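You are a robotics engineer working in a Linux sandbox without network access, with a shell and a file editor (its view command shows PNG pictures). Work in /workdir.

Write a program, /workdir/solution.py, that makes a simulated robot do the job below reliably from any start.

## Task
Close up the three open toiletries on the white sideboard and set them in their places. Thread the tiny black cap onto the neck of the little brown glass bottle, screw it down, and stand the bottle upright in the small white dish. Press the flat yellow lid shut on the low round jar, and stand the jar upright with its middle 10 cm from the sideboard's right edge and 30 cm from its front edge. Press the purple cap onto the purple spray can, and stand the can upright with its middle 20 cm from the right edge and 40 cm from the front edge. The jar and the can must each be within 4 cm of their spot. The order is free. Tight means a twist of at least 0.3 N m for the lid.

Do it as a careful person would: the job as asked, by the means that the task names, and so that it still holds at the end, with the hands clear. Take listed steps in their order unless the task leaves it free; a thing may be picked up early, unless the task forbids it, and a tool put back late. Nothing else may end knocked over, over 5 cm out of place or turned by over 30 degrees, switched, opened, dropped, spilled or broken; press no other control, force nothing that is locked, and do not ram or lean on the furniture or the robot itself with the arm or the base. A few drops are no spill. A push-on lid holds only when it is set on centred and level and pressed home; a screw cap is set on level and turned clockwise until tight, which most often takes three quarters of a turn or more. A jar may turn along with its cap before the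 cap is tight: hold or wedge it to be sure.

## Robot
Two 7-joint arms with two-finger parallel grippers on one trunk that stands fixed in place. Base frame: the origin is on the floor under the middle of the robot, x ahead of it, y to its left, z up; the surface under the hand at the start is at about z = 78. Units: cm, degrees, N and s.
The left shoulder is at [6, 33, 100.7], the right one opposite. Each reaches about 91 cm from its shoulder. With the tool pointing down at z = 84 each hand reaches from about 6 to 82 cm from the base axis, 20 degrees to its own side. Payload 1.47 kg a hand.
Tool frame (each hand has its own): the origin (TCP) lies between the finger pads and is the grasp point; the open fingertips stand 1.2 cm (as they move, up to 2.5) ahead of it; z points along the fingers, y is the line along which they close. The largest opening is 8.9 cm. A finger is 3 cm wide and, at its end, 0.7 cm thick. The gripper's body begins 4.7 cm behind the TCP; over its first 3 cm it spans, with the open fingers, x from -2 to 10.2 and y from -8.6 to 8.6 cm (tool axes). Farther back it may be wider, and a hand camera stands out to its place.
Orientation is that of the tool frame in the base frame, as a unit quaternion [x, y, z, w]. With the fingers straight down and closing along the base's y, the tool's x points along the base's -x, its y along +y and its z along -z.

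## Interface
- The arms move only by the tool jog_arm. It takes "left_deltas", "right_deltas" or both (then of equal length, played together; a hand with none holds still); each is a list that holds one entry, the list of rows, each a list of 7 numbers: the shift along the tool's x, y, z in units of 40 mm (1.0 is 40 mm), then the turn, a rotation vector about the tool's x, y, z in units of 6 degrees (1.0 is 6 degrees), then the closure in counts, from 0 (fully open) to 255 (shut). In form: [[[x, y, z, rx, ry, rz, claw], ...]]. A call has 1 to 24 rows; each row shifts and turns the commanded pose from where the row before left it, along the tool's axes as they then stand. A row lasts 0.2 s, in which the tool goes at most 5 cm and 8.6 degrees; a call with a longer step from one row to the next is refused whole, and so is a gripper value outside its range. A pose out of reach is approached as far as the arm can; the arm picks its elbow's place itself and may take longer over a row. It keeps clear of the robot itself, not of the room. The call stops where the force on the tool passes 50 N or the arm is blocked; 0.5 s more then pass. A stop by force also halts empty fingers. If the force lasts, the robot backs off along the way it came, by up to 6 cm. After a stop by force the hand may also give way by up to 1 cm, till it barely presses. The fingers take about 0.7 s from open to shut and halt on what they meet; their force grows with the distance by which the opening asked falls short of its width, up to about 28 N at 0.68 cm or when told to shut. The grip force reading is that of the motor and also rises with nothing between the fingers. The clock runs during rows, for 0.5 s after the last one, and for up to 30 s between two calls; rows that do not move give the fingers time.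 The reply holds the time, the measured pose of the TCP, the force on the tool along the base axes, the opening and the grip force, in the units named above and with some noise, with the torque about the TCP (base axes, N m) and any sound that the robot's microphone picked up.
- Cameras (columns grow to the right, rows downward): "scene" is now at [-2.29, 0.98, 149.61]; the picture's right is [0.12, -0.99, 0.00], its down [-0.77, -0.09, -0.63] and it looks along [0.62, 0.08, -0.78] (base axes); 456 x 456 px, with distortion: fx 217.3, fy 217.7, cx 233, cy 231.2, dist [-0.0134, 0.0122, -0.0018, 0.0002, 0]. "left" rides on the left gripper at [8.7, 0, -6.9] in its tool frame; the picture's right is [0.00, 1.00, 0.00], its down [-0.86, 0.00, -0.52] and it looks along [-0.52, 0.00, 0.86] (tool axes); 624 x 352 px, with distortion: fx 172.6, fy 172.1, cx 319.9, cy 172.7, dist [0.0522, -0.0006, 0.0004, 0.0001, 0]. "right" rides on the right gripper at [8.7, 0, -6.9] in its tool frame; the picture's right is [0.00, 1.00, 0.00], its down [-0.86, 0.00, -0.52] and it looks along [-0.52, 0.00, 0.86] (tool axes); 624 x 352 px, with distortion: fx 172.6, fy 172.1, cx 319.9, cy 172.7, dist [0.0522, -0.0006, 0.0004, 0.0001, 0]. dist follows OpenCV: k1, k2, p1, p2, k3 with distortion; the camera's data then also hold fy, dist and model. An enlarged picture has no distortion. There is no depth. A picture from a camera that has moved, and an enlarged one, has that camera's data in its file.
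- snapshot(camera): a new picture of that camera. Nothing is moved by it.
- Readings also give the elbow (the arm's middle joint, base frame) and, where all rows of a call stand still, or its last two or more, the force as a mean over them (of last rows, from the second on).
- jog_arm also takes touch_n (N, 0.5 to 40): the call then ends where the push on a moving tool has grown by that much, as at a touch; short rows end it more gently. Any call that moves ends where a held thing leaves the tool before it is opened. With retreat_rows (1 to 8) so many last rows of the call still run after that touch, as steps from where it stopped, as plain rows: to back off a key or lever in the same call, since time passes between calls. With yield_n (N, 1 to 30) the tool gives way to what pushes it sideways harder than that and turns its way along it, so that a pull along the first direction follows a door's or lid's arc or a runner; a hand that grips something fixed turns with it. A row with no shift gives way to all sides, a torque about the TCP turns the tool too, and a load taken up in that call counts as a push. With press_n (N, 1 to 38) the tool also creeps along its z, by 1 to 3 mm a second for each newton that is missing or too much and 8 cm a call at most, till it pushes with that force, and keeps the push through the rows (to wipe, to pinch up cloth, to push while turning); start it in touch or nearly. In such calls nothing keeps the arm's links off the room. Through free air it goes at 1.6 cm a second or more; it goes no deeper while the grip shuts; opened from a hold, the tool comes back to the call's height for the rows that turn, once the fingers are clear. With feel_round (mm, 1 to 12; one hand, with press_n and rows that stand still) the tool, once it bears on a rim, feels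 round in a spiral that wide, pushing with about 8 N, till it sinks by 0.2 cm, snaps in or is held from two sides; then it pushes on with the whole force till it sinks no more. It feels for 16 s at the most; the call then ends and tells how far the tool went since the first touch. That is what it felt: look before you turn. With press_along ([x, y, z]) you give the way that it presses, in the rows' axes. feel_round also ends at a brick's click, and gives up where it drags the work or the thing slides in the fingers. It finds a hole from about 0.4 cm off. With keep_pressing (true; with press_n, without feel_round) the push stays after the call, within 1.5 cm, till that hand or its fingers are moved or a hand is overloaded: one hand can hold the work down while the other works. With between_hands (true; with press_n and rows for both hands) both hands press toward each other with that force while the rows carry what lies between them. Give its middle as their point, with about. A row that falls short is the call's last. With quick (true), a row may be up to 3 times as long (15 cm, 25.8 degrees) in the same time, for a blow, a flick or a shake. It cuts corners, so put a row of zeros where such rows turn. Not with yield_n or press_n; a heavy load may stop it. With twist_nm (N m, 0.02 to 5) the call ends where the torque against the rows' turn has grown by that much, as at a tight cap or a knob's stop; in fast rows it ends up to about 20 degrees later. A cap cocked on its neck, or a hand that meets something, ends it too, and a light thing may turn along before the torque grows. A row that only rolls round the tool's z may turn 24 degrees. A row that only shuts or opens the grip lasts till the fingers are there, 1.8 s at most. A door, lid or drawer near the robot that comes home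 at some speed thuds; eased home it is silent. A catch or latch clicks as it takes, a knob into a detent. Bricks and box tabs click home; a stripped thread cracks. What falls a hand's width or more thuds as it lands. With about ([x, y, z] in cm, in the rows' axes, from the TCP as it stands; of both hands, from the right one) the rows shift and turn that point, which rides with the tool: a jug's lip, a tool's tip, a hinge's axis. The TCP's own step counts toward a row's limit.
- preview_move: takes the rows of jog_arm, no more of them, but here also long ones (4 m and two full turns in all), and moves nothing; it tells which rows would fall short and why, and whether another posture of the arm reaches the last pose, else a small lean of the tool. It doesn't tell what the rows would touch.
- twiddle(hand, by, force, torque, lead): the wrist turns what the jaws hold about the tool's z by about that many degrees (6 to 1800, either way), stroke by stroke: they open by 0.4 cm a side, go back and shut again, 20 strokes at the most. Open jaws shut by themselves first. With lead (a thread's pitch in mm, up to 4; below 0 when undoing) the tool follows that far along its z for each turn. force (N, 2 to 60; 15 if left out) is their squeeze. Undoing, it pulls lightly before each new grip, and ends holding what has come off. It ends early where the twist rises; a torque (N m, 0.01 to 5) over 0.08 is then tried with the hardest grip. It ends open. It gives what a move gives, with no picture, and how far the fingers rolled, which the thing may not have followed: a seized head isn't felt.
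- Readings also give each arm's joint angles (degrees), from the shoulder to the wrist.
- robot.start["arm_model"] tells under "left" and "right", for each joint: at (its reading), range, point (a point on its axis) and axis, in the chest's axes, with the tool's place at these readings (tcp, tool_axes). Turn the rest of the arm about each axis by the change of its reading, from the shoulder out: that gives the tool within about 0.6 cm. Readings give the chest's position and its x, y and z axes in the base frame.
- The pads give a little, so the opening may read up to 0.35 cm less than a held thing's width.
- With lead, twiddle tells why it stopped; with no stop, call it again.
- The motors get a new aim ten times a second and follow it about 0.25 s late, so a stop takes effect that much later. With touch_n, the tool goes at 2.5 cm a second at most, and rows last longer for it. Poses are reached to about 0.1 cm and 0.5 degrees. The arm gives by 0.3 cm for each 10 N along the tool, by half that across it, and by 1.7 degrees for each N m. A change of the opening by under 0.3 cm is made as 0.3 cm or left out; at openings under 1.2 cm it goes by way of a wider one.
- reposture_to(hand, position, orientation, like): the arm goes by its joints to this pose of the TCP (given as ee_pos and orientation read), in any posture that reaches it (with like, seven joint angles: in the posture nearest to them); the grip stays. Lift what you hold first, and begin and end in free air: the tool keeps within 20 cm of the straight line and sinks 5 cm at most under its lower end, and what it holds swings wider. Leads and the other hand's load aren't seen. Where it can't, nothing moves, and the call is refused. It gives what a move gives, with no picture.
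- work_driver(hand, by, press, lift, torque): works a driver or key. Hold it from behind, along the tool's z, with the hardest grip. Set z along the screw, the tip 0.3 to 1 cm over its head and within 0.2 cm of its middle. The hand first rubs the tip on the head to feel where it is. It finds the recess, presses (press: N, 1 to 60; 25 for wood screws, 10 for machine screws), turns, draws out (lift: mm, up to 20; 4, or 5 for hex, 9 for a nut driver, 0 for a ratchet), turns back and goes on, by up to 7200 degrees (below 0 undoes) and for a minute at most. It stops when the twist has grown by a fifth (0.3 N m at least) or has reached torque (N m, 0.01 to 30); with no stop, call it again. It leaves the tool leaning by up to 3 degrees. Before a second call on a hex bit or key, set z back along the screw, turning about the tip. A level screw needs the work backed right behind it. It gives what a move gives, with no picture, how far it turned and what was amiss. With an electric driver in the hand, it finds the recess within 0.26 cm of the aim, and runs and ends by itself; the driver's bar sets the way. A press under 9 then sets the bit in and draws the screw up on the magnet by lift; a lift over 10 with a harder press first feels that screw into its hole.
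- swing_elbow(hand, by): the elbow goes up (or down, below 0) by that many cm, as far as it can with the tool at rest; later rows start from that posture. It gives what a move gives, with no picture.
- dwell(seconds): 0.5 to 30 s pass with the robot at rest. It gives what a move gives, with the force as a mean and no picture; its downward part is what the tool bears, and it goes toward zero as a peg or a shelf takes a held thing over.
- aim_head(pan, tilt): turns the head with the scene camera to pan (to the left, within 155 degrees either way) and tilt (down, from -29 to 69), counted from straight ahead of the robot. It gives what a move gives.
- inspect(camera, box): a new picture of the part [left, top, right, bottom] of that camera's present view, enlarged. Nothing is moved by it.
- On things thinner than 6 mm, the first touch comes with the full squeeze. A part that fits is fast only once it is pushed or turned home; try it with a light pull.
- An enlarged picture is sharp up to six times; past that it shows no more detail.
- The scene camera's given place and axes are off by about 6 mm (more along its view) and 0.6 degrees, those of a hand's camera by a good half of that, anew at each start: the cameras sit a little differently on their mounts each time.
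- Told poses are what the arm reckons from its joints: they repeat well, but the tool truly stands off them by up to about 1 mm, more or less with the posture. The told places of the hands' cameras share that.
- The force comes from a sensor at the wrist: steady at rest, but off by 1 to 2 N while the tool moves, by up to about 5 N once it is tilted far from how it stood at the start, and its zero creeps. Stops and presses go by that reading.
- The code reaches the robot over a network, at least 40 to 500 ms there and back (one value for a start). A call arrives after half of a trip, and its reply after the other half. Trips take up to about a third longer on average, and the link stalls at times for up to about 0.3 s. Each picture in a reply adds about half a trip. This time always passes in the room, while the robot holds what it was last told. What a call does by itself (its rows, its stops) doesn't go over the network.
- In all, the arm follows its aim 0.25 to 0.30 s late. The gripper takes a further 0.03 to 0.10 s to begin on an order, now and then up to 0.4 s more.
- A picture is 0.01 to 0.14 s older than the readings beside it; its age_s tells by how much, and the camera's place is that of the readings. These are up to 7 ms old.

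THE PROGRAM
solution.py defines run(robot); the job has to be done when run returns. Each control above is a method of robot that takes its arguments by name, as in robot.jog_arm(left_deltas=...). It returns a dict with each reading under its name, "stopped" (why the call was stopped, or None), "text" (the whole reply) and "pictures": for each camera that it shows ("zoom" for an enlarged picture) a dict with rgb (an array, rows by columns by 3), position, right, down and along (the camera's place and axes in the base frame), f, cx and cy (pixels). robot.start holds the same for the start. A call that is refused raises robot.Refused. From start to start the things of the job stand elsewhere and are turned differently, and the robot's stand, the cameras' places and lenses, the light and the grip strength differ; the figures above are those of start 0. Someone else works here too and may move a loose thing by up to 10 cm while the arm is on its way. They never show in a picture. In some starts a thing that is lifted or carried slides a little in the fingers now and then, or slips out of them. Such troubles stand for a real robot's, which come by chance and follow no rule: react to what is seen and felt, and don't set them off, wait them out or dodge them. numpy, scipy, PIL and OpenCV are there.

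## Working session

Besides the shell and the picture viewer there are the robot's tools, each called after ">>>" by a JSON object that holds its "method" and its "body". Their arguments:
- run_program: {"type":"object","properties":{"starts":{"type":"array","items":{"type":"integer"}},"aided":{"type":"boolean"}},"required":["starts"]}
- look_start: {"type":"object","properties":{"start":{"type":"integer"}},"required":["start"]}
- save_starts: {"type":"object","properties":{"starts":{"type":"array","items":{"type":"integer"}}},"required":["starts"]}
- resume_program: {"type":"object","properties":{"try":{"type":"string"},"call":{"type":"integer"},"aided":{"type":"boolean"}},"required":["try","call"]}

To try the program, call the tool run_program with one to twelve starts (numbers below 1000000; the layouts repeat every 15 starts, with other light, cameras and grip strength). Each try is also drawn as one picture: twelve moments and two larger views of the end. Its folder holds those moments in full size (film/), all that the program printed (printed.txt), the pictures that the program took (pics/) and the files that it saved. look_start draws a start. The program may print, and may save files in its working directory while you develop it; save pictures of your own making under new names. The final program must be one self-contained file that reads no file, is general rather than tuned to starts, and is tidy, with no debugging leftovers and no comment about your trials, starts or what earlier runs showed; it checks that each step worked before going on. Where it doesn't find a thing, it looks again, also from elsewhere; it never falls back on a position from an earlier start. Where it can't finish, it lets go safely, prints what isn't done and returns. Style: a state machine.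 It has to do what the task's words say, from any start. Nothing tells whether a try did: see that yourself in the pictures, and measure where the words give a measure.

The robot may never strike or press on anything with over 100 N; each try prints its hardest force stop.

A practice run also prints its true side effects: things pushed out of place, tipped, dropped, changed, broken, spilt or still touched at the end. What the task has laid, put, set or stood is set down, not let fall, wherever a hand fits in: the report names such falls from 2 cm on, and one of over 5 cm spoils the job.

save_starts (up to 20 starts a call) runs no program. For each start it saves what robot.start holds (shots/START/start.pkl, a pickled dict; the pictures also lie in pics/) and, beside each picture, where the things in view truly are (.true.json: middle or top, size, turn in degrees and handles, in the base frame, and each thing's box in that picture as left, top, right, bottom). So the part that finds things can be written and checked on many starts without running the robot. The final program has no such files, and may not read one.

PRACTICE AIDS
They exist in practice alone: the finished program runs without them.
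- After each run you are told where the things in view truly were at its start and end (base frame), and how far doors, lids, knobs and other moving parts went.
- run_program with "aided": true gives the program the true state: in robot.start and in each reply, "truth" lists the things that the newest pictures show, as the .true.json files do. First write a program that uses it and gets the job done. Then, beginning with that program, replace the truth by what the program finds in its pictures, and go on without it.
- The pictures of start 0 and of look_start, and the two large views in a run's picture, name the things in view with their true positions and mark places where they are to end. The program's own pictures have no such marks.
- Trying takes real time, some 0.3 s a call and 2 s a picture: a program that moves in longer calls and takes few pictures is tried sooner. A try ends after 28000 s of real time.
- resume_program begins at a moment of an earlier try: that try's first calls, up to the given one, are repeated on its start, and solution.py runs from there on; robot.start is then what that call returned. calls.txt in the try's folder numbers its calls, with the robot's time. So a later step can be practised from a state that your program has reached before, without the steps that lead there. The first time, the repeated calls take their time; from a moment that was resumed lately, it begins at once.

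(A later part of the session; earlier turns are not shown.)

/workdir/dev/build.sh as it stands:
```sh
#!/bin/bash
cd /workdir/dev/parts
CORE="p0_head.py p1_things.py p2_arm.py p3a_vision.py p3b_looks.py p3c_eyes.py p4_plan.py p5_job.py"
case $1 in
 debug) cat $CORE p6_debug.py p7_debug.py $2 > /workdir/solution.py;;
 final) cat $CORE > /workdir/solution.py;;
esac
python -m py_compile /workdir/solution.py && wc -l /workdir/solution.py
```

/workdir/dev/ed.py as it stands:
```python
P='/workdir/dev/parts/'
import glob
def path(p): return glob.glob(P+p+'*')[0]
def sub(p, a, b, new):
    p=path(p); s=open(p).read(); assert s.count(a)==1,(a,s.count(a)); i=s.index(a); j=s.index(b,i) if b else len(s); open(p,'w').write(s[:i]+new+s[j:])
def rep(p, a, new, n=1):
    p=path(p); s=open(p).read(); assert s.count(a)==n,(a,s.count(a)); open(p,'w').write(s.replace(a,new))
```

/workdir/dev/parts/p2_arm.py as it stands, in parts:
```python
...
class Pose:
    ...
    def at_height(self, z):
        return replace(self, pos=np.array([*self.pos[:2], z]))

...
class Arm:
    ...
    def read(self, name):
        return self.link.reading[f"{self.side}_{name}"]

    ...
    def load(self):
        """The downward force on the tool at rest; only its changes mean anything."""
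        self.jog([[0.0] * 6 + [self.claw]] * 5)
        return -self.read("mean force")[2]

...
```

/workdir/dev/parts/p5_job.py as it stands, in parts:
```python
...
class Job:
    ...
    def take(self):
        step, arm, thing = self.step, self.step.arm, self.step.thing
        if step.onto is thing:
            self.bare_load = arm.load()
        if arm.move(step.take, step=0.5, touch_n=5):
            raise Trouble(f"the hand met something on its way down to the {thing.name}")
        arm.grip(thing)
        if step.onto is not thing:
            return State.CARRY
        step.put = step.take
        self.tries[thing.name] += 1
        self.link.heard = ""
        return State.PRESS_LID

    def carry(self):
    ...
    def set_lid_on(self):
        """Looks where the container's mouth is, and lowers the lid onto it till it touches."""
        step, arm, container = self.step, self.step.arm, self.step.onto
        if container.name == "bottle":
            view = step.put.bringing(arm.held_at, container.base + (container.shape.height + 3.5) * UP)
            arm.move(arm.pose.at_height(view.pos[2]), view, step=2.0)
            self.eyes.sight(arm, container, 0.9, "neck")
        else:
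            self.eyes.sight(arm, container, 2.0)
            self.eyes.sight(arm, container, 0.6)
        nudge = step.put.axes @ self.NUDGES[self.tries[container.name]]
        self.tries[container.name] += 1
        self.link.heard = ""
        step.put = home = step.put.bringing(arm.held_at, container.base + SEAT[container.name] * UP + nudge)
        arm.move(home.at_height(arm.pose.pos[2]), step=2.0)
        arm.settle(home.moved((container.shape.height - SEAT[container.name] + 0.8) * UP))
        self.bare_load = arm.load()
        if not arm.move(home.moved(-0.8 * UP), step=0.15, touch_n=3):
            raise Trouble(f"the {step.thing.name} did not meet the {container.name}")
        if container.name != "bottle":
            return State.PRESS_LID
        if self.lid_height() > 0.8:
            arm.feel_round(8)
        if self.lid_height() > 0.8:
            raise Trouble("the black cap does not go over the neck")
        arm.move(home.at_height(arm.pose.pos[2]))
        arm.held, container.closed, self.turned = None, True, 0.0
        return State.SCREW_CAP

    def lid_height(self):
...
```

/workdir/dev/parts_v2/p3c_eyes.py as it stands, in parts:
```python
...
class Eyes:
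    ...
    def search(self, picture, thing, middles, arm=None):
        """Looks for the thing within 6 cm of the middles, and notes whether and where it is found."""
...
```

View /workdir/runs/040_start6025/film.png

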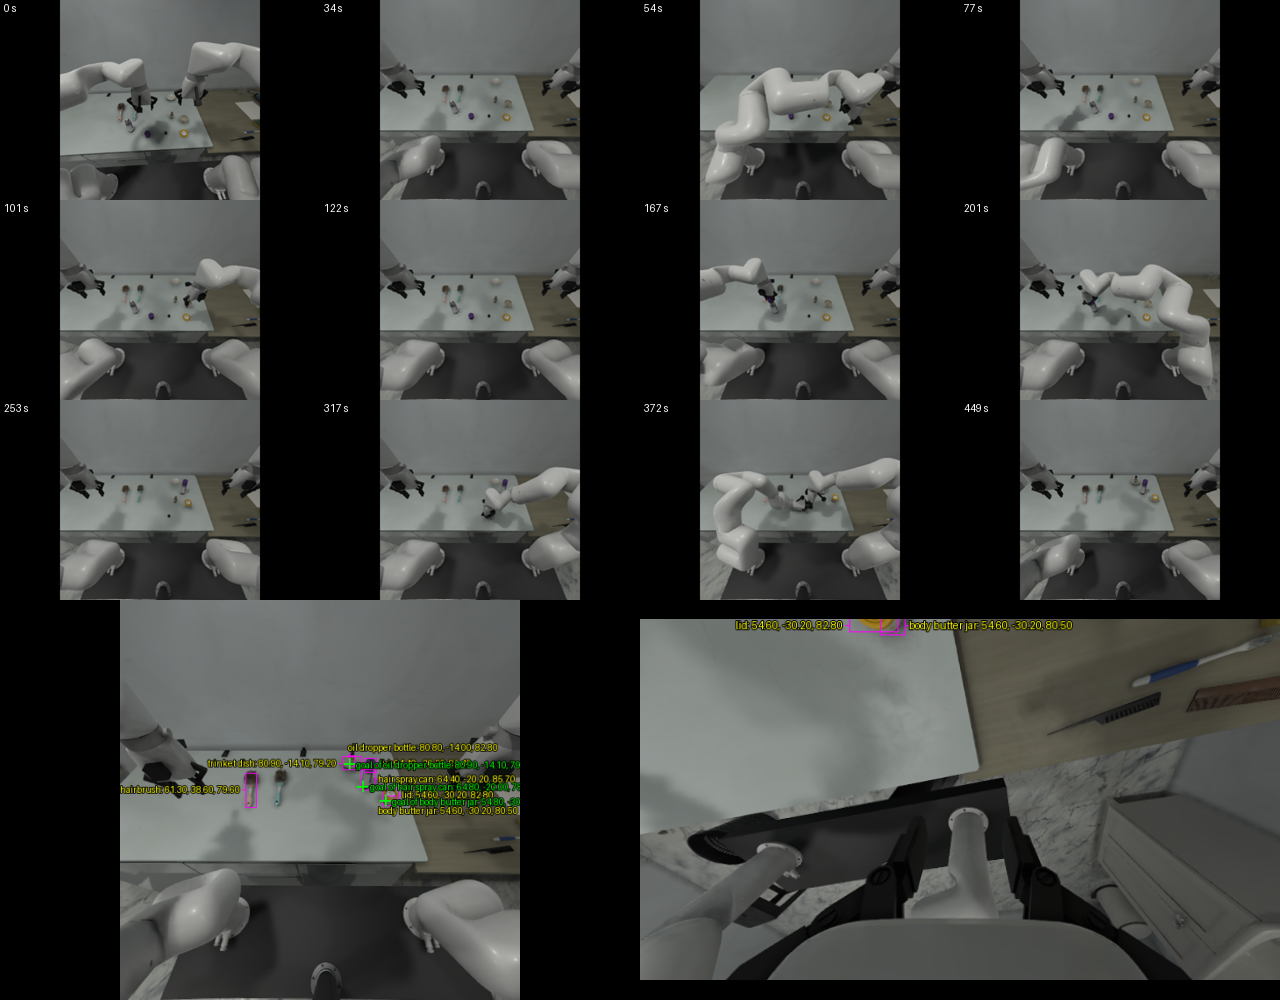

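```bash
cd /workdir && cat > solution.py <<'E'
def run(robot):
    keep = ("time_s", "stopped", "heard", "right_ee_pos", "right_opening", "right_grip_force", "right_wrist_force", "right_ft_torque", "left_opening")
    print({k: robot.start.get(k) for k in keep})
    for i in range(2):
        r = robot.dwell(seconds=0.5)
        print({k: r.get(k) for k in keep})
E
```

```text
(no output)
```

>>> {"method": "resume_program", "body": {"try": "040_start4018", "call": 237}}

```text
start 4018: the program ran to its end; ended at 403 s after 2 calls; force stops 0; side effects: essential oil is still touched; essential oil/cap is still touched; picture: runs/041_start4018/film.png
truly, at the start (base frame, cm): oil dropper bottle middle [59.0, -2.7, 82.0], turned -79.0 degrees; trinket dish middle [74.7, 8.9, 79.2], turned 140.0 degrees; body butter jar middle [56.0, -13.3, 80.5], turned -47.0 degrees; white sideboard top top [63.0, 40.0, 78.0], turned -90.0 degrees; hair spray can middle [62.5, 21.6, 85.7], turned 88.0 degrees; lid middle [41.0, -15.0, 78.5], turned -90.0 degrees; lid middle [41.0, 15.0, 80.1], turned -90.0 degrees; lid middle [42.0, 0.0, 78.9], turned -90.0 degrees
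truly, at the end (base frame, cm): oil dropper bottle middle [56.6, -4.9, 82.0], turned -78.0 degrees; trinket dish middle [74.7, 8.9, 79.2], turned 140.0 degrees; body butter jar middle [59.7, -24.9, 80.5], turned -60.0 degrees; white sideboard top top [63.0, 40.0, 78.0], turned -90.0 degrees; hair spray can middle [69.8, -14.7, 85.7], turned 60.0 degrees; lid middle [56.6, -4.9, 85.5], turned -108.0 degrees; lid middle [69.8, -14.7, 92.4], turned -101.0 degrees; lid middle [59.7, -24.9, 82.8], turned -112.0 degrees; hairbrush middle [67.4, 29.0, 79.6], turned 1.0 degrees; hair clump middle [74.6, 29.2, 81.4]
truly, parts that move: sideboard right door turns from 0 (shut) to 88 (open) degrees: 0 at the start, 0 to 0 on the way, 0 at the end; sideboard top drawer slides from 0 (shut) to 400 (open) mm: 0 at the start, 0 to 0 on the way, 0 at the end
{'time_s': 400.7, 'stopped': None, 'heard': None, 'right_ee_pos': [56.7, -4.73, 88.78], 'right_opening': 0.0, 'right_grip_force': 22.1, 'right_wrist_force': [1.3, 0.1, 3.3], 'right_ft_torque': [0.0, 0.1, 0.0], 'left_opening': 3.11}
{'time_s': 401.8, 'stopped': None, 'heard': None, 'right_ee_pos': [56.69, -4.73, 88.78], 'right_opening': 0.0, 'right_grip_force': 21.6, 'right_wrist_force': [1.7, 0.1, 3.3], 'right_ft_torque': [0.0, 0.09, 0.0], 'left_opening': 3.11}
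{'time_s': 402.8, 'stopped': None, 'heard': None, 'right_ee_pos': [56.69, -4.73, 88.78], 'right_opening': 0.0, 'right_grip_force': 22.1, 'right_wrist_force': [1.8, 0.2, 3.2], 'right_ft_torque': [0.0, 0.08, 0.01], 'left_opening': 3.11}
```

```bash
cd /workdir && cat > solution.py <<'E'
def run(robot):
    print([l for l in robot.start["text"].split("\n") if not l.startswith(("left_", "chest", "head"))])
E
```

```text
(no output)
```

>>> {"method": "resume_program", "body": {"try": "040_start4018", "call": 236}}

```text
start 4018: the program ran to its end; ended at 400 s after 0 calls; force stops 0; side effects: essential oil is still touched; picture: runs/042_start4018/film.png
truly, at the start (base frame, cm): oil dropper bottle middle [59.0, -2.7, 82.0], turned -79.0 degrees; trinket dish middle [74.7, 8.9, 79.2], turned 140.0 degrees; body butter jar middle [56.0, -13.3, 80.5], turned -47.0 degrees; white sideboard top top [63.0, 40.0, 78.0], turned -90.0 degrees; hair spray can middle [62.5, 21.6, 85.7], turned 88.0 degrees; lid middle [41.0, -15.0, 78.5], turned -90.0 degrees; lid middle [41.0, 15.0, 80.1], turned -90.0 degrees; lid middle [42.0, 0.0, 78.9], turned -90.0 degrees
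truly, at the end (base frame, cm): oil dropper bottle middle [56.7, -4.9, 82.0], turned -78.0 degrees; trinket dish middle [74.7, 8.9, 79.2], turned 140.0 degrees; body butter jar middle [59.7, -24.9, 80.5], turned -60.0 degrees; white sideboard top top [63.0, 40.0, 78.0], turned -90.0 degrees; hair spray can middle [69.8, -14.7, 85.7], turned 60.0 degrees; lid middle [56.7, -4.9, 85.5], turned -108.0 degrees; lid middle [69.8, -14.7, 92.4], turned -101.0 degrees; lid middle [59.7, -24.9, 82.8], turned -112.0 degrees; hairbrush middle [67.4, 29.0, 79.6], turned 1.0 degrees; hair clump middle [74.6, 29.2, 81.4]
truly, parts that move: sideboard right door turns from 0 (shut) to 88 (open) degrees: 0 at the start, 0 to 0 on the way, 0 at the end; sideboard top drawer slides from 0 (shut) to 400 (open) mm: 0 at the start, 0 to 0 on the way, 0 at the end
['time_s: 399.7', 'right_ee_pos: [56.64, -4.81, 88.58]', 'right_orientation: [0.865, -0.502, 0.001, 0.002]', 'right_wrist_force: [0.7, 0.2, 0.2]', 'right_ft_torque: [-0.04, 0.1, 0.0]', 'right_opening: 3.33', 'right_grip_force: 0.0', 'right_joint angles: [39.3, 25.9, -12.0, 96.7, 5.9, 58.3, 85.5]', 'right_elbow: [20.2, -22.8, 124.79]', "right joints allow a turn about the tool's z of: [120.0, -300.0]"]
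```

```bash
cd /workdir/dev && cat > e20.py <<'E'
from ed import *
rep('p5','''        self.link.heard = ""
        step.put = home =''','''        self.link.heard = ""
        planned = step.put
        step.put = home =''')
rep('p5','''        arm.held, container.closed, self.turned = None, True, 0.0
''','''        arm.held, container.closed, self.turned = None, True, 0.0
        step.put = home.at_height(planned.pos[2])       # new grips are deep even if the cap has slid
''')
E
python e20.py && ./build.sh debug
```

```text
1711 /workdir/solution.py
```

>>> {"method": "run_program", "body": {"starts": [4018,7001,7017,7033,7049,7065,7081,7097,7113,7129,7145,7161], "aided": true}}

```text
start 4018: the program ran to its end; ended at 443 s after 269 calls; force stops 0; side effects: none; picture: runs/043_start4018/film.png
truly, at the start (base frame, cm): oil dropper bottle middle [59.0, -2.7, 82.0], turned -79.0 degrees; trinket dish middle [74.7, 8.9, 79.2], turned 140.0 degrees; body butter jar middle [56.0, -13.3, 80.5], turned -47.0 degrees; white sideboard top top [63.0, 40.0, 78.0], turned -90.0 degrees; hair spray can middle [62.5, 21.6, 85.7], turned 88.0 degrees; lid middle [41.0, -15.0, 78.5], turned -90.0 degrees; lid middle [41.0, 15.0, 80.1], turned -90.0 degrees; lid middle [42.0, 0.0, 78.9], turned -90.0 degrees
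truly, at the end (base frame, cm): oil dropper bottle middle [74.6, 9.1, 82.8], turned -63.0 degrees; trinket dish middle [74.7, 8.9, 79.2], turned 140.0 degrees; body butter jar middle [59.6, -25.0, 80.5], turned -60.0 degrees; white sideboard top top [63.0, 40.0, 78.0], turned -90.0 degrees; hair spray can middle [69.7, -14.6, 85.7], turned 60.0 degrees; lid middle [59.6, -25.0, 82.8], turned -109.0 degrees; tail comb middle [34.5, -62.0, 75.9], turned -82.0 degrees
truly, parts that move: sideboard right door turns from 0 (shut) to 88 (open) degrees: 0 at the start, 0 to 0 on the way, 0 at the end; sideboard top drawer slides from 0 (shut) to 400 (open) mm: 0 at the start, 0 to 0 on the way, 0 at the end
All three are closed and stand in their places.

start 7001: the program ran to its end; ended at 781 s after 415 calls; force stops 0; side effects: none; picture: runs/043_start7001/film.png
truly, at the start (base frame, cm): oil dropper bottle middle [56.9, -22.3, 82.0], turned 148.0 degrees; trinket dish middle [82.3, -12.1, 79.2], turned -22.0 degrees; body butter jar middle [47.4, -17.1, 80.5], turned -107.0 degrees; white sideboard top top [58.0, 35.0, 78.0], turned -90.0 degrees; hair spray can middle [45.7, 16.3, 85.7], turned -168.0 degrees; lid middle [36.0, 10.0, 80.1], turned -90.0 degrees; lid middle [37.0, -5.0, 78.9], turned -90.0 degrees; lid middle [36.0, -20.0, 78.5], turned -90.0 degrees
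truly, at the end (base frame, cm): oil dropper bottle middle [45.5, -7.1, 82.0], turned 125.0 degrees; trinket dish middle [82.3, -12.1, 79.2], turned -22.0 degrees; body butter jar middle [54.3, -30.4, 80.5], turned 145.0 degrees; white sideboard top top [58.0, 35.0, 78.0], turned -90.0 degrees; hair spray can middle [64.2, -20.4, 85.7], turned 153.0 degrees; lid middle [54.3, -30.4, 82.8], turned 159.0 degrees; lid middle [64.2, -20.4, 92.4], turned -129.0 degrees; lid middle [45.5, -7.1, 85.5], turned -105.0 degrees; hairbrush middle [61.3, 38.6, 79.6], turned 9.0 degrees
truly, parts that move: sideboard right door turns from 0 (shut) to 88 (open) degrees: 0 at the start, 0 to 0 on the way, 0 at the end; sideboard top drawer slides from 0 (shut) to 400 (open) mm: 0 at the start, 0 to 0 on the way, 0 at the end
CARRY: the right arm did not get there: it fell short
SURVEY: the right arm did not get there: it fell short
SURVEY: the right arm did not get there: it fell short
CARRY: the right arm did not get there: it fell short
SURVEY: the right arm did not get there: it fell short
CARRY: the right arm did not get there: it fell short
SURVEY: the right arm did not get there: it fell short
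SURVEY: the right arm did not get there: it fell short
SURVEY: the right arm did not get there: it fell short
Not done: the bottle is not in its place.

start 7017: the program ran to its end; ended at 726 s after 358 calls; force stops 0; side effects: none; picture: runs/043_start7017/film.png
truly, at the start (base frame, cm): oil dropper bottle middle [29.7, 1.4, 82.0], turned -19.0 degrees; trinket dish middle [84.3, 20.9, 79.2], turned -145.0 degrees; body butter jar middle [47.5, -12.6, 80.5], turned -135.0 degrees; white sideboard top top [58.0, 45.0, 78.0], turned -90.0 degrees; hair spray can middle [39.3, -1.2, 85.7], turned 42.0 degrees; lid middle [36.0, 20.0, 80.1], turned -90.0 degrees; lid middle [37.0, 5.0, 78.9], turned -90.0 degrees; lid middle [36.0, -10.0, 78.5], turned -90.0 degrees
truly, at the end (base frame, cm): oil dropper bottle middle [84.5, 21.1, 82.8], turned 36.0 degrees; trinket dish middle [84.3, 20.9, 79.2], turned -145.0 degrees; body butter jar middle [54.5, -20.2, 80.5], turned -146.0 degrees; white sideboard top top [58.0, 45.0, 78.0], turned -90.0 degrees; hair spray can middle [64.5, -10.2, 85.7], turned 20.0 degrees; lid middle [54.5, -20.2, 82.8], turned -112.0 degrees; tail comb middle [29.5, -57.0, 75.9], turned -82.0 degrees
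truly, parts that move: sideboard top drawer slides from 0 (shut) to 400 (open) mm: 0 at the start, 0 to 0 on the way, 0 at the end; sideboard right door turns from 0 (shut) to 88 (open) degrees: 0 at the start, 0 to 0 on the way, 0 at the end
SET_LID_ON: the black cap did not meet the bottle
All three are closed and stand in their places.

start 7033: the program ran to its end; ended at 530 s after 291 calls; force stops 0; side effects: none; picture: runs/043_start7033/film.png
truly, at the start (base frame, cm): oil dropper bottle middle [59.0, -2.7, 82.0], turned -79.0 degrees; trinket dish middle [74.7, 8.9, 79.2], turned 140.0 degrees; body butter jar middle [56.0, -13.3, 80.5], turned -47.0 degrees; white sideboard top top [63.0, 40.0, 78.0], turned -90.0 degrees; hair spray can middle [62.5, 21.6, 85.7], turned 88.0 degrees; lid middle [41.0, 15.0, 80.1], turned -90.0 degrees; lid middle [41.0, -15.0, 78.5], turned -90.0 degrees; lid middle [42.0, 0.0, 78.9], turned -90.0 degrees; hairbrush middle [67.4, 29.0, 79.6], turned 1.0 degrees; hair clump middle [74.6, 29.2, 81.4]
truly, at the end (base frame, cm): oil dropper bottle middle [74.6, 8.9, 82.8], turned -64.0 degrees; trinket dish middle [74.7, 8.9, 79.2], turned 140.0 degrees; body butter jar middle [59.5, -25.3, 80.5], turned -60.0 degrees; white sideboard top top [63.0, 40.0, 78.0], turned -90.0 degrees; hair spray can middle [69.5, -15.3, 85.7], turned 60.0 degrees; lid middle [59.5, -25.3, 82.8], turned -110.0 degrees; tail comb middle [34.5, -62.0, 75.9], turned -82.0 degrees
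truly, parts that move: sideboard right door turns from 0 (shut) to 88 (open) degrees: 0 at the start, 0 to 0 on the way, 0 at the end; sideboard top drawer slides from 0 (shut) to 400 (open) mm: 0 at the start, 0 to 0 on the way, 0 at the end; sideboard middle drawer slides from 0 (shut) to 400 (open) mm: 0 at the start, 0 to 0 on the way, 0 at the end
All three are closed and stand in their places.

start 7049: the program ran to its end; ended at 470 s after 269 calls; force stops 0; side effects: none; picture: runs/043_start7049/film.png
truly, at the start (base frame, cm): oil dropper bottle middle [66.9, -5.6, 82.0], turned -27.0 degrees; trinket dish middle [79.0, 21.6, 79.2], turned -59.0 degrees; body butter jar middle [56.9, -12.0, 80.5], turned -13.0 degrees; white sideboard top top [68.0, 45.0, 78.0], turned -90.0 degrees; hair spray can middle [66.8, 11.0, 85.7], turned -148.0 degrees; lid middle [46.0, -10.0, 78.5], turned -90.0 degrees; lid middle [46.0, 20.0, 80.1], turned -90.0 degrees; lid middle [47.0, 5.0, 78.9], turned -90.0 degrees
truly, at the end (base frame, cm): oil dropper bottle middle [79.4, 21.6, 82.8], turned 16.0 degrees; trinket dish middle [79.0, 21.6, 79.2], turned -59.0 degrees; body butter jar middle [64.4, -20.5, 80.5], turned 7.0 degrees; white sideboard top top [68.0, 45.0, 78.0], turned -90.0 degrees; hair spray can middle [74.4, -10.6, 85.7], turned -167.0 degrees; tail comb middle [39.5, -57.0, 75.9], turned -82.0 degrees
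truly, parts that move: sideboard right door turns from 0 (shut) to 88 (open) degrees: 0 at the start, 0 to 0 on the way, 0 at the end; sideboard top drawer slides from 0 (shut) to 400 (open) mm: 0 at the start, 0 to 0 on the way, 0 at the end
All three are closed and stand in their places.

start 7065: the program ran to its end; ended at 579 s after 298 calls; force stops 0; side effects: hair spray tipped; picture: runs/043_start7065/film.png
truly, at the start (base frame, cm): oil dropper bottle middle [59.1, 6.8, 82.0], turned 58.0 degrees; trinket dish middle [89.4, 16.0, 79.2], turned -151.0 degrees; body butter jar middle [59.4, -11.3, 80.5], turned 25.0 degrees; white sideboard top top [68.0, 45.0, 78.0], turned -90.0 degrees; hair spray can middle [46.3, 27.9, 85.7], turned 94.0 degrees; lid middle [46.0, 20.0, 80.1], turned -90.0 degrees; lid middle [46.0, -10.0, 78.5], turned -90.0 degrees; lid middle [47.0, 5.0, 78.9], turned -90.0 degrees
truly, at the end (base frame, cm): oil dropper bottle middle [89.4, 16.0, 82.8], turned 63.0 degrees; trinket dish middle [89.4, 16.0, 79.2], turned -151.0 degrees; body butter jar middle [64.5, -20.1, 80.5], turned 15.0 degrees; white sideboard top top [68.0, 45.0, 78.0], turned -90.0 degrees; hair spray can middle [83.3, -19.7, 80.4], turned 113.0 degrees; tail comb middle [39.5, -57.0, 75.9], turned -82.0 degrees
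truly, parts that move: sideboard right door turns from 0 (shut) to 88 (open) degrees: 0 at the start, 0 to 0 on the way, 0 at the end; sideboard top drawer slides from 0 (shut) to 400 (open) mm: 0 at the start, 0 to 0 on the way, 0 at the end
CARRY: the can left the fingers
The can has toppled.
Not done: the can is not in its place.

start 7081: the program ran to its end; ended at 475 s after 285 calls; force stops 0; side effects: none; picture: runs/043_start7081/film.png
truly, at the start (base frame, cm): oil dropper bottle middle [73.1, -14.4, 82.0], turned -65.0 degrees; trinket dish middle [77.6, 1.2, 79.2], turned -102.0 degrees; body butter jar middle [65.3, -13.2, 80.5], turned 26.0 degrees; white sideboard top top [73.0, 40.0, 78.0], turned -90.0 degrees; hair spray can middle [46.4, 23.3, 85.7], turned -162.0 degrees; lid middle [51.0, -15.0, 78.5], turned -90.0 degrees; lid middle [51.0, 15.0, 80.1], turned -90.0 degrees; lid middle [52.0, 0.0, 78.9], turned -90.0 degrees
truly, at the end (base frame, cm): oil dropper bottle middle [77.8, 1.2, 82.8], turned -9.0 degrees; trinket dish middle [77.6, 1.2, 79.2], turned -102.0 degrees; body butter jar middle [69.7, -25.1, 80.5], turned 15.0 degrees; white sideboard top top [73.0, 40.0, 78.0], turned -90.0 degrees; hair spray can middle [79.5, -15.2, 85.7], turned 158.0 degrees
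truly, parts that move: sideboard right door turns from 0 (shut) to 88 (open) degrees: 0 at the start, 0 to 0 on the way, 0 at the end; sideboard top drawer slides from 0 (shut) to 400 (open) mm: 0 at the start, 0 to 0 on the way, 0 at the end
All three are closed and stand in their places.

start 7097: the program ran to its end; ended at 557 s after 274 calls; force stops 0; side effects: none; picture: runs/043_start7097/film.png
truly, at the start (base frame, cm): oil dropper bottle middle [47.6, 14.9, 82.0], turned 150.0 degrees; trinket dish middle [71.7, 17.1, 79.2], turned -165.0 degrees; body butter jar middle [54.8, -6.7, 80.5], turned -125.0 degrees; white sideboard top top [63.0, 45.0, 78.0], turned -90.0 degrees; hair spray can middle [56.4, 22.6, 85.7], turned 94.0 degrees; lid middle [41.0, 20.0, 80.1], turned -90.0 degrees; lid middle [41.0, -10.0, 78.5], turned -90.0 degrees; lid middle [42.0, 5.0, 78.9], turned -90.0 degrees; hairbrush middle [67.4, 34.0, 79.6], turned 1.0 degrees
truly, at the end (base frame, cm): oil dropper bottle middle [71.9, 17.1, 82.8], turned 151.0 degrees; trinket dish middle [71.7, 17.1, 79.2], turned -165.0 degrees; body butter jar middle [59.5, -19.8, 80.5], turned -139.0 degrees; white sideboard top top [63.0, 45.0, 78.0], turned -90.0 degrees; hair spray can middle [69.5, -9.8, 85.7], turned 66.0 degrees; tail comb middle [34.5, -57.0, 75.9], turned -82.0 degrees; lid middle [59.5, -19.8, 82.8], turned -110.0 degrees
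truly, parts that move: sideboard right door turns from 0 (shut) to 88 (open) degrees: 0 at the start, 0 to 0 on the way, 0 at the end; sideboard top drawer slides from 0 (shut) to 400 (open) mm: 0 at the start, 0 to 0 on the way, 0 at the end
All three are closed and stand in their places.

start 7113: the program ran to its end; ended at 489 s after 272 calls; force stops 0; side effects: none; picture: runs/043_start7113/film.png
truly, at the start (base frame, cm): oil dropper bottle middle [61.0, 6.1, 82.0], turned -155.0 degrees; trinket dish middle [77.3, -4.3, 79.2], turned 4.0 degrees; body butter jar middle [62.5, -17.6, 80.5], turned -180.0 degrees; white sideboard top top [73.0, 40.0, 78.0], turned -90.0 degrees; hair spray can middle [52.3, 24.2, 85.7], turned 50.0 degrees; lid middle [51.0, -15.0, 78.5], turned -90.0 degrees; lid middle [51.0, 15.0, 80.1], turned -90.0 degrees; lid middle [52.0, 0.0, 78.9], turned -90.0 degrees
truly, at the end (base frame, cm): oil dropper bottle middle [77.4, -4.2, 82.8], turned -179.0 degrees; trinket dish middle [77.3, -4.3, 79.2], turned 4.0 degrees; body butter jar middle [69.7, -24.9, 80.5], turned 173.0 degrees; white sideboard top top [73.0, 40.0, 78.0], turned -90.0 degrees; hair spray can middle [79.7, -14.8, 85.7], turned 13.0 degrees
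truly, parts that move: sideboard right door turns from 0 (shut) to 88 (open) degrees: 0 at the start, 0 to 0 on the way, 0 at the end; sideboard top drawer slides from 0 (shut) to 400 (open) mm: 0 at the start, 0 to 0 on the way, 0 at the end
All three are closed and stand in their places.

start 7129: the program ran to its end; ended at 461 s after 268 calls; force stops 0; side effects: none; picture: runs/043_start7129/film.png
truly, at the start (base frame, cm): oil dropper bottle middle [28.9, 3.3, 82.0], turned -70.0 degrees; trinket dish middle [80.7, 10.0, 79.2], turned 115.0 degrees; body butter jar middle [48.2, -7.9, 80.5], turned 93.0 degrees; white sideboard top top [58.0, 45.0, 78.0], turned -90.0 degrees; hair spray can middle [48.2, 13.5, 85.7], turned -55.0 degrees; lid middle [36.0, 20.0, 80.1], turned -90.0 degrees; lid middle [37.0, 5.0, 78.9], turned -90.0 degrees; lid middle [36.0, -10.0, 78.5], turned -90.0 degrees; hairbrush middle [62.4, 34.0, 79.6], turned 1.0 degrees; hair clump middle [69.6, 34.2, 81.4]
truly, at the end (base frame, cm): oil dropper bottle middle [81.0, 10.2, 82.8], turned -77.0 degrees; trinket dish middle [80.7, 10.0, 79.2], turned 115.0 degrees; body butter jar middle [54.3, -20.3, 80.5], turned 78.0 degrees; white sideboard top top [58.0, 45.0, 78.0], turned -90.0 degrees; hair spray can middle [64.5, -10.3, 85.7], turned -81.0 degrees; lid middle [54.3, -20.3, 82.8], turned -112.0 degrees; tail comb middle [29.5, -57.0, 75.9], turned -82.0 degrees
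truly, parts that move: sideboard right door turns from 0 (shut) to 88 (open) degrees: 0 at the start, 0 to 0 on the way, 0 at the end; sideboard top drawer slides from 0 (shut) to 400 (open) mm: 0 at the start, 0 to 0 on the way, 0 at the end
All three are closed and stand in their places.

start 7145: the program ran to its end; ended at 571 s after 274 calls; force stops 0; side effects: none; picture: runs/043_start7145/film.png
truly, at the start (base frame, cm): oil dropper bottle middle [59.6, 20.3, 82.0], turned 152.0 degrees; trinket dish middle [73.0, 17.8, 79.2], turned 7.0 degrees; body butter jar middle [47.2, -12.9, 80.5], turned -19.0 degrees; white sideboard top top [58.0, 45.0, 78.0], turned -90.0 degrees; hair spray can middle [43.9, 10.1, 85.7], turned 106.0 degrees; lid middle [36.0, -10.0, 78.5], turned -90.0 degrees; lid middle [36.0, 20.0, 80.1], turned -90.0 degrees; lid middle [37.0, 5.0, 78.9], turned -90.0 degrees; hairbrush middle [62.4, 34.0, 79.6], turned 1.0 degrees; hair clump middle [69.6, 34.2, 81.4]
truly, at the end (base frame, cm): oil dropper bottle middle [73.2, 17.8, 82.8], turned 151.0 degrees; trinket dish middle [73.0, 17.8, 79.2], turned 7.0 degrees; body butter jar middle [54.6, -20.0, 80.5], turned -30.0 degrees; white sideboard top top [58.0, 45.0, 78.0], turned -90.0 degrees; hair spray can middle [64.6, -10.0, 85.7], turned 79.0 degrees; lid middle [54.6, -20.0, 82.8], turned -98.0 degrees; tail comb middle [29.5, -57.0, 75.9], turned -82.0 degrees
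truly, parts that move: sideboard right door turns from 0 (shut) to 88 (open) degrees: 0 at the start, 0 to 0 on the way, 0 at the end; sideboard top drawer slides from 0 (shut) to 400 (open) mm: 0 at the start, 0 to 0 on the way, 0 at the end
All three are closed and stand in their places.

start 7161: the program ran to its end; ended at 499 s after 267 calls; force stops 0; side effects: none; picture: runs/043_start7161/film.png
truly, at the start (base frame, cm): oil dropper bottle middle [58.0, 11.1, 82.0], turned -149.0 degrees; trinket dish middle [81.4, 5.9, 79.2], turned -159.0 degrees; body butter jar middle [58.7, -7.8, 80.5], turned -33.0 degrees; white sideboard top top [68.0, 45.0, 78.0], turned -90.0 degrees; hair spray can middle [53.9, 23.4, 85.7], turned -25.0 degrees; lid middle [46.0, 20.0, 80.1], turned -90.0 degrees; lid middle [46.0, -10.0, 78.5], turned -90.0 degrees; lid middle [47.0, 5.0, 78.9], turned -90.0 degrees
truly, at the end (base frame, cm): oil dropper bottle middle [81.6, 5.9, 82.8], turned -157.0 degrees; trinket dish middle [81.4, 5.9, 79.2], turned -159.0 degrees; body butter jar middle [64.7, -20.0, 80.5], turned -46.0 degrees; white sideboard top top [68.0, 45.0, 78.0], turned -90.0 degrees; hair spray can middle [74.6, -9.9, 85.7], turned -56.0 degrees; tail comb middle [39.5, -57.0, 75.9], turned -82.0 degrees
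truly, parts that move: sideboard right door turns from 0 (shut) to 88 (open) degrees: 0 at the start, 0 to 0 on the way, 0 at the end; sideboard top drawer slides from 0 (shut) to 400 (open) mm: 0 at the start, 0 to 0 on the way, 0 at the end
All three are closed and stand in their places.
```

```bash
cd /workdir && cat > dev/jl.py <<'E'
import re,sys
L=open('/workdir/runs/%s/log.txt'%sys.argv[1]).read().split('\n'); a,b=map(int,sys.argv[2:4]); n=0
for i,l in enumerate(L):
    if l.startswith('#'): n=int(l.split()[0][1:])
    if not a<=n<=b: continue
    if l.startswith('@') and not l.startswith(('@ search','@ STATE choose')): print(l[:120])
    if l.startswith('#') and 'inspect' not in l:
        m=re.search(r"'time_s': ([\d.]+), 'ee_pos': (\[[^]]*\]), 'wrist_force': (\[[^]]*\]).*'opening': ([\d.]+).*'joint angles': (\[[^]]*\])",L[i+1])
        why=re.search(r"\(row.*?degrees\)",L[i+2]) if i+2<len(L) else None
        if m: print('  ',l.split()[0],'L' if 'left' in l else 'R',re.sub(r".*'(\d+) rows sum (.*) claw.*",r'\1 \2',l)[:52] if 'rows' in l else l.split()[1],m[1],m[2],*([m[3],m[4]] if len(sys.argv)>4 else [[round(x) for x in eval(m[5])]]),why[0] if why else '','STOP' if "'stopped': None" not in L[i+1] else '')
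E
grep -n "TROUBLE" -B3 runs/043_start7001/log.txt | grep -o "#[0-9]* " | tr -d '\n'; echo; python dev/jl.py 043_start7001 255 300
```

```text
#263 #269 #275 #320 #326 #382 #388 #394 #400 
   #255 R 18 [-7.59, 0.0, 4.04, 0.0, 0.0, 0.0] 475.7 [44.97, -8.08, 82.8] [120, -64, -112, 159, -10, -28, -73]  
   #256 R 1 [0.0, 0.0, 0.0, 0.0, 0.0, 0.0] 477.1 [44.96, -8.07, 82.81] [120, -64, -112, 159, -10, -28, -73]  
@ STATE carry 477.1 ('closed bottle', 'right', -62.0, [82.8, -11.8, 78.8], 'h -0.75', 'turned 262')
   #257 R 4 [2.69, 0.0, -1.43, 0.0, 0.0, 0.0] 478.7 [44.94, -8.1, 85.83] [116, -59, -105, 160, -8, -26, -69]  
@ watch closed bottle 0.0
   #259 R 16 [10.31, 13.78, 19.38, -68.63, 0.0, 36.49] 483.3 [71.65, -10.74, 85.79] [175, -92, -93, 80, 26, -85, -89] (row 16: joint 1 at its end (1 is at the shoulder); short by 1.2 cm and 3.0 degrees) 
   #260 R 4 [0.6, -0.28, 1.08, -3.12, -0.04, 1.56] 484.7 [71.58, -10.57, 85.86] [175, -92, -93, 81, 26, -85, -88] (row 3: joint 1 at its end (1 is at the shoulder); short by 0.6 cm and 2.0 degrees) 
   #261 R 3 [0.58, -0.14, 1.2, -3.44, -0.13, 1.63] 485.9 [71.58, -10.65, 85.82] [175, -92, -93, 80, 26, -86, -88] (row 2: joint 1 at its end (1 is at the shoulder); short by 0.6 cm and 2.0 degrees) 
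   #262 R 3 [0.61, -0.22, 1.17, -2.9, -0.04, 1.42] 487.1 [71.72, -10.77, 85.84] [175, -92, -93, 80, 26, -85, -88] (row 2: joint 1 at its end (1 is at the shoulder); short by 0.6 cm and 2.0 degrees) 
   #263 R 3 [0.52, -0.31, 1.04, -2.9, -0.04, 1.42] 488.2 [71.72, -10.77, 85.84] [175, -92, -93, 80, 26, -85, -88] (row 2: joint 1 at its end (1 is at the shoulder); short by 0.6 cm and 2.0 degrees) 
@ TROUBLE the right arm did not get there: it fell short
@ STATE recover 488.2 ('closed bottle', 'right', -62.0, [82.8, -11.8, 78.8], 'h 2.28', 'turned 262')
   #264 R 1 [0.0, 0.0, 0.0, 0.0, 0.0, 0.0] 489.2 [71.72, -10.77, 85.84] [175, -92, -93, 80, 26, -85, -88]  
@ STATE survey 489.2 
   #265 R 14 [17.0, 35.76, -20.98, -1.12, -0.04, 0.47] 490.4 [71.73, -10.92, 92.26] [175, -82, -94, 80, 36, -85, -90] (row 2: joint 1 at its end (1 is at the shoulder); short by 0.6 cm and 0.0 degrees) 
   #266 R 24 [7.45, 4.96, -5.72, -0.05, 0.39, 0.19] 492.4 [71.71, -11.0, 94.56] [175, -79, -94, 79, 39, -85, -90] (row 6: joint 1 at its end (1 is at the shoulder); short by 0.6 cm and 0.0 degrees) 
   #267 R 24 [5.68, 6.92, -5.46, 0.3, -0.18, -0.03] 493.8 [71.72, -10.99, 94.63] [176, -79, -94, 79, 40, -85, -91] (row 2: joint 1 at its end (1 is at the shoulder); short by 0.7 cm and 0.0 degrees) 
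   #268 R 24 [5.61, 6.93, -5.44, 0.32, 0.33, 0.01] 495.4 [71.68, -10.92, 95.82] [175, -78, -94, 79, 41, -85, -91] (row 4: joint 1 at its end (1 is at the shoulder); short by 0.6 cm and 0.0 degrees) 
   #269 R 24 [4.71, 8.01, -5.24, -0.41, -0.07, -0.18] 497.0 [71.69, -11.15, 96.94] [175, -77, -93, 79, 42, -85, -92] (row 4: joint 1 at its end (1 is at the shoulder); short by 0.6 cm and 0.0 degrees) 
@ TROUBLE the right arm did not get there: it fell short
@ STATE recover 497.0 ('closed bottle', 'right', -62.0, [82.8, -11.8, 78.8], 'h 13.38', 'turned 262')
   #270 R 1 [0.0, 0.0, 0.0, 0.0, 0.0, 0.0] 498.0 [71.69, -11.15, 96.93] [175, -77, -93, 79, 42, -85, -92]  
@ STATE survey 498.0 
   #271 R 11 [7.26, 35.4, -15.68, -1.05, -0.16, 0.1] 499.0 [71.67, -11.19, 97.61] [175, -76, -93, 78, 42, -85, -92] (row 1: joint 1 at its end (1 is at the shoulder); short by 2.4 cm and 0.0 degrees) 
   #272 R 24 [3.41, 10.07, -5.2, -0.18, 0.1, -0.35] 500.1 [71.68, -11.27, 97.89] [175, -76, -93, 78, 42, -85, -93] (row 1: joint 1 at its end (1 is at the shoulder); short by 0.3 cm and 0.0 degrees) 
   #273 R 24 [3.15, 10.0, -5.09, 0.08, -0.21, 0.06] 501.3 [71.7, -11.39, 98.16] [175, -74, -95, 78, 45, -84, -92] (row 2: joint 1 at its end (1 is at the shoulder); short by 0.7 cm and 0.0 degrees) 
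   #274 R 24 [2.89, 9.88, -5.0, -0.16, 0.51, -0.31] 502.7 [71.57, -11.55, 98.91] [175, -73, -94, 78, 46, -84, -92] (row 3: joint 1 at its end (1 is at the shoulder); short by 0.5 cm and 0.0 degrees) 
   #275 R 24 [2.34, 10.21, -4.77, -0.22, 0.56, -0.2] 503.9 [71.59, -11.54, 98.93] [175, -74, -93, 78, 45, -85, -93] (row 1: joint 1 at its end (1 is at the shoulder); short by 0.4 cm and 1.0 degrees) 
@ TROUBLE the right arm did not get there: it fell short
@ STATE recover 503.9 ('closed bottle', 'right', -62.0, [82.8, -11.8, 78.8], 'h 15.37', 'turned 262')
   #276 R 1 [0.0, 0.0, 0.0, 0.0, 0.0, 0.0] 504.9 [71.59, -11.53, 98.91] [175, -74, -93, 78, 45, -85, -93]  
@ STATE survey 504.9 
   #277 R 11 [5.44, 35.03, -14.74, -0.93, 0.24, 0.2] 505.9 [71.63, -11.73, 99.33] [176, -73, -93, 77, 45, -85, -94] (row 1: joint 1 at its end (1 is at the shoulder); short by 0.6 cm and 0.0 degrees) 
   #278 R 24 [1.96, 10.83, -4.88, 0.53, 0.04, 0.03] 511.5 [66.18, -21.6, 103.2] [150, -55, -93, 108, 60, -79, -81]  
   #279 R 24 [1.53, 12.01, -4.9, 0.0, 0.0, 0.0] 517.0 [60.35, -32.68, 106.7] [118, -51, -74, 127, 66, -73, -84]  
   #280 R 24 [1.58, 12.03, -4.83, -0.81, 0.24, 0.43] 522.8 [54.51, -43.72, 110.3] [93, -61, -56, 134, 73, -71, -101]  
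@ STATE carry 522.8 ('closed bottle', 'right', -62.0, [45.3, -7.3, 78.0], 'h 27.54', 'turned 262')
   #282 R 11 [-9.44, 0.0, 5.02, 0.0, 0.0, 0.0] 527.2 [54.51, -43.8, 99.57] [94, -67, -72, 148, 53, -72, -87]  
@ watch closed bottle 0.0
   #284 R 23 [8.14, -32.31, 15.31, 66.84, 0.0, -35.54] 533.6 [44.98, -8.15, 99.63] [92, -48, -61, 157, 41, -5, -86]  
@ watch closed bottle 0.0
   #286 R 8 [-12.53, -0.0, 6.66, 0.0, 0.0, 0.0] 536.5 [45.0, -8.15, 85.39] [114, -73, -95, 159, 27, -28, -104]  
@ watch closed bottle 0.0
@ STATE set_down 536.5 ('closed bottle', 'right', -62.0, [45.3, -7.3, 78.0], 'h 2.63', 'turned 262')
   #288 R 20 [-4.41, 0.0, 2.35, 0.0, 0.0, 0.0] 540.4 [45.11, -8.09, 82.8] [116, -77, -101, 158, 23, -30, -106]  STOP
   #289 R 1 [0.0, 0.0, 0.0, 0.0, 0.0, 0.0] 541.5 [45.11, -8.09, 82.8] [116, -77, -101, 158, 23, -30, -106]  
   #290 R 3 [7.61, 0.0, -4.01, 0.02, 0.0, 0.04] 543.1 [45.07, -8.16, 91.4] [108, -61, -82, 159, 33, -20, -95]  
@ sight right closed bottle 0.9 fit 0.58 [45.6  -7.15]  [-0.07 -0.08]
@ STATE survey 543.1 
   #292 R 23 [-0.12, 8.11, -34.83, -37.31, -62.14, 61.86] 548.9 [32.88, -39.13, 110.57] [-18, -39, 4, 128, 2, 91, -3]  
@ STATE examine 548.9 ('closed bottle', 'right', -62.0, [45.3, -7.3, 78.0], 'h 27.81', 'turned 262')
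   #294 R 1 [0.0, 0.0, 0.0, 0.0, 0.0, 0.0] 550.9 [32.89, -39.12, 110.56] [-18, -39, 3, 128, 2, 91, -3]  
   #295 R 24 [6.93, 1.69, 4.28, 0.0, 0.0, -180.57] 556.5 [33.13, -25.42, 106.33] [38, -41, -15, 135, -10, 85, -141]  
   #296 R 6 [3.78, 20.18, 6.41, 0.0, 0.0, 0.0] 558.5 [33.65, -4.82, 99.99] [47, -16, -1, 128, -1, 68, -122]  
   #298 R 15 [8.1, 12.98, 0.0, 0.0, 0.0, 90.0] 562.8 [47.95, 4.3, 99.93] [37, 17, 5, 90, -2, 73, -36]  
   #300 R 15 [-8.7, 12.98, 0.0, 0.0, 0.0, 90.0] 567.0 [57.2, -9.88, 100.0] [32, 17, -9, 90, 3, 73, 34]  
```

```bash
cd /workdir && python dev/jl.py 043_start7001 244 255; python - <<'E'
import pickle,glob
f=glob.glob('/workdir/shots/*/start.pkl')[0]
s=pickle.load(open(f,'rb')); print(s['arm_model']['right'])
E
grep -n "^#248\|^#249\|^#25[0-2]" runs/043_start7001/log.txt | cut -c1-330; cat dev/kin.py
```

```text
   #244 L 24 [8.3, 5.87, -42.22, 54.61, -56.42, -43.02] 456.7 [34.58, 35.29, 109.71] [-42, -59, 15, 143, 31, 80, -52]  
   #245 L 5 [-1.16, -3.8, -1.33, 6.11, -23.51, -29.33] 458.5 [33.54, 39.15, 110.65] [-57, -45, 27, 126, 19, 95, -24]  
   #246 L reposture_to 460.2 [33.02, 38.97, 110.7] [-20, -38, 5, 127, 3, 91, -4]  
@ STATE approach 460.2 ('closed bottle', 'right', -62.0, [82.8, -11.8, 78.8], 'h 27.15', 'turned 262')
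   #248 R 1 [0.0, 0.0, 0.0, 0.0, 0.0, 0.0] 462.2 [32.99, -38.96, 110.71] [6, -40, -12, 127, -7, 92, 9]  
   #249 R 20 [7.8, -8.95, 30.34, 37.07, 61.84, -61.79] 467.0 [45.1, -7.94, 99.91] [91, -48, -69, 159, 0, -5, -52]  
@ sight right closed bottle 3.0 fit 0.60 [45.42 -7.23]  [-0.11 -0.08]
   #251 R 3 [-7.68, -0.02, 3.94, 0.0, 0.0, 0.0] 468.8 [44.94, -8.03, 91.27] [107, -53, -91, 162, -4, -19, -62]  
@ sight right closed bottle 0.9 fit 0.59 [45.39 -7.28]  [-0.08 -0.11]
   #253 R 1 [-0.01, 0.04, -0.01, 0.0, 0.0, 0.0] 470.3 [45.06, -8.13, 91.31] [107, -53, -91, 161, -4, -19, -62]  
   #254 R 1 [0.06, -0.05, -0.0, 0.14, 0.16, -0.17] 471.3 [44.94, -8.04, 91.33] [107, -53, -91, 161, -4, -19, -62]  
@ STATE take 471.3 ('closed bottle', 'right', -62.0, [82.8, -11.8, 78.8], 'h 7.77', 'turned 262')
   #255 R 18 [-7.59, 0.0, 4.04, 0.0, 0.0, 0.0] 475.7 [44.97, -8.08, 82.8] [120, -64, -112, 159, -10, -28, -73]  
{'at': [61.39, -23.44, -21.99, 108.25, -8.59, 93.63, -139.5], 'range': [[-175.0, 175.0], [-116.0, 118.0], [-175.0, 175.0], [-3.0, 181.0], [-175.0, 175.0], [-95.0, 178.0], [-175.0, 175.0]], 'point': [[6.0, -33.0, 0.0], [6.0, -33.0, 0.0], [0.42, -43.23, 26.88], [4.28, -40.25, 28.82], [30.65, -19.24, 38.62], [30.65, -19.24, 38.62], [36.43, -14.31, 28.92]], 'axis': [[0.0, 0.0, 1.0], [-0.8779, 0.4789, 0.0], [-0.1905, -0.3492, 0.9175], [-0.6495, 0.7456, 0.1489], [0.7587, 0.6483, 0.0629], [-0.6496, 0.7603, -0.0001], [-0.0002, -0.0004, -1.0]], 'slides': [False, False, False, False, False, False, False], 'tcp': [36.43, -14.31, 13.94], 'tool_axes': [[-1.0, -0.0002, 0.0002], [-0.0002, 1.0, -0.0004], [-0.0002, -0.0004, -1.0]]}
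755:#248 jog_arm {'right_deltas': '1 rows sum [0.0, 0.0, 0.0, 0.0, 0.0, 0.0] claw 95'}
758:#249 jog_arm {'right_deltas': '20 rows sum [7.8, -8.95, 30.34, 37.07, 61.84, -61.79] claw 95'}
761:#250 inspect {'camera': 'right', 'box': [259, 195, 379, 331]}
763:#251 jog_arm {'right_deltas': '3 rows sum [-7.68, -0.02, 3.94, 0.0, 0.0, 0.0] claw 95'}
766:#252 inspect {'camera': 'right', 'box': [281, 199, 359, 284]}
def axis_turn(a, t):
    K = np.array([[0, -a[2], a[1]], [a[2], 0, -a[0]], [-a[1], a[0], 0]])
    return np.eye(3) + math.sin(t) * K + (1 - math.cos(t)) * K @ K

class Kin:
    def __init__(s, start, h):
        m = start['arm_model'][h]
        s.at = np.array(m['at']); s.lim = np.array(m['range'])
        s.origin = np.array(start['chest position'])
        s.pt = np.array(m['point']) + s.origin
        s.ax = np.array(m['axis']); s.ax /= np.linalg.norm(s.ax, axis=1)[:, None]
        s.tcp = np.array(m['tcp']) + s.origin
        s.R = Rot.from_matrix(np.array(m['tool_axes']).T).as_matrix()
    def fk(s, q):
        R = np.eye(3); t = np.zeros(3); P = []; A = []
        for p, a, d in zip(s.pt, s.ax, np.radians(q - s.at)):
            P.append(R @ p + t); A.append(R @ a)
            M = axis_turn(a, d)
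            t = t + R @ (p - M @ p); R = R @ M
        return R @ s.tcp + t, R @ s.R, np.array(P), np.array(A)
    def ik(s, p, R, q, it=60, pull=None):
        q = np.array(q, float)
        for i in range(it):
            p0, R0, P, A = s.fk(q)
            e = np.r_[(p - p0) / 30, Rot.from_matrix(R @ R0.T).as_rotvec()]
            if np.abs(e).max() < 1e-3: return q, True
            J = np.vstack([np.cross(A, p0 - P).T / 30, A.T])
            dq = J.T @ np.linalg.solve(J @ J.T + 1e-3 * np.eye(6), e)
            dq *= min(1, 0.3 / np.abs(dq).max())
            q = np.clip(q + np.degrees(dq), s.lim[:, 0], s.lim[:, 1])
        return q, False
```

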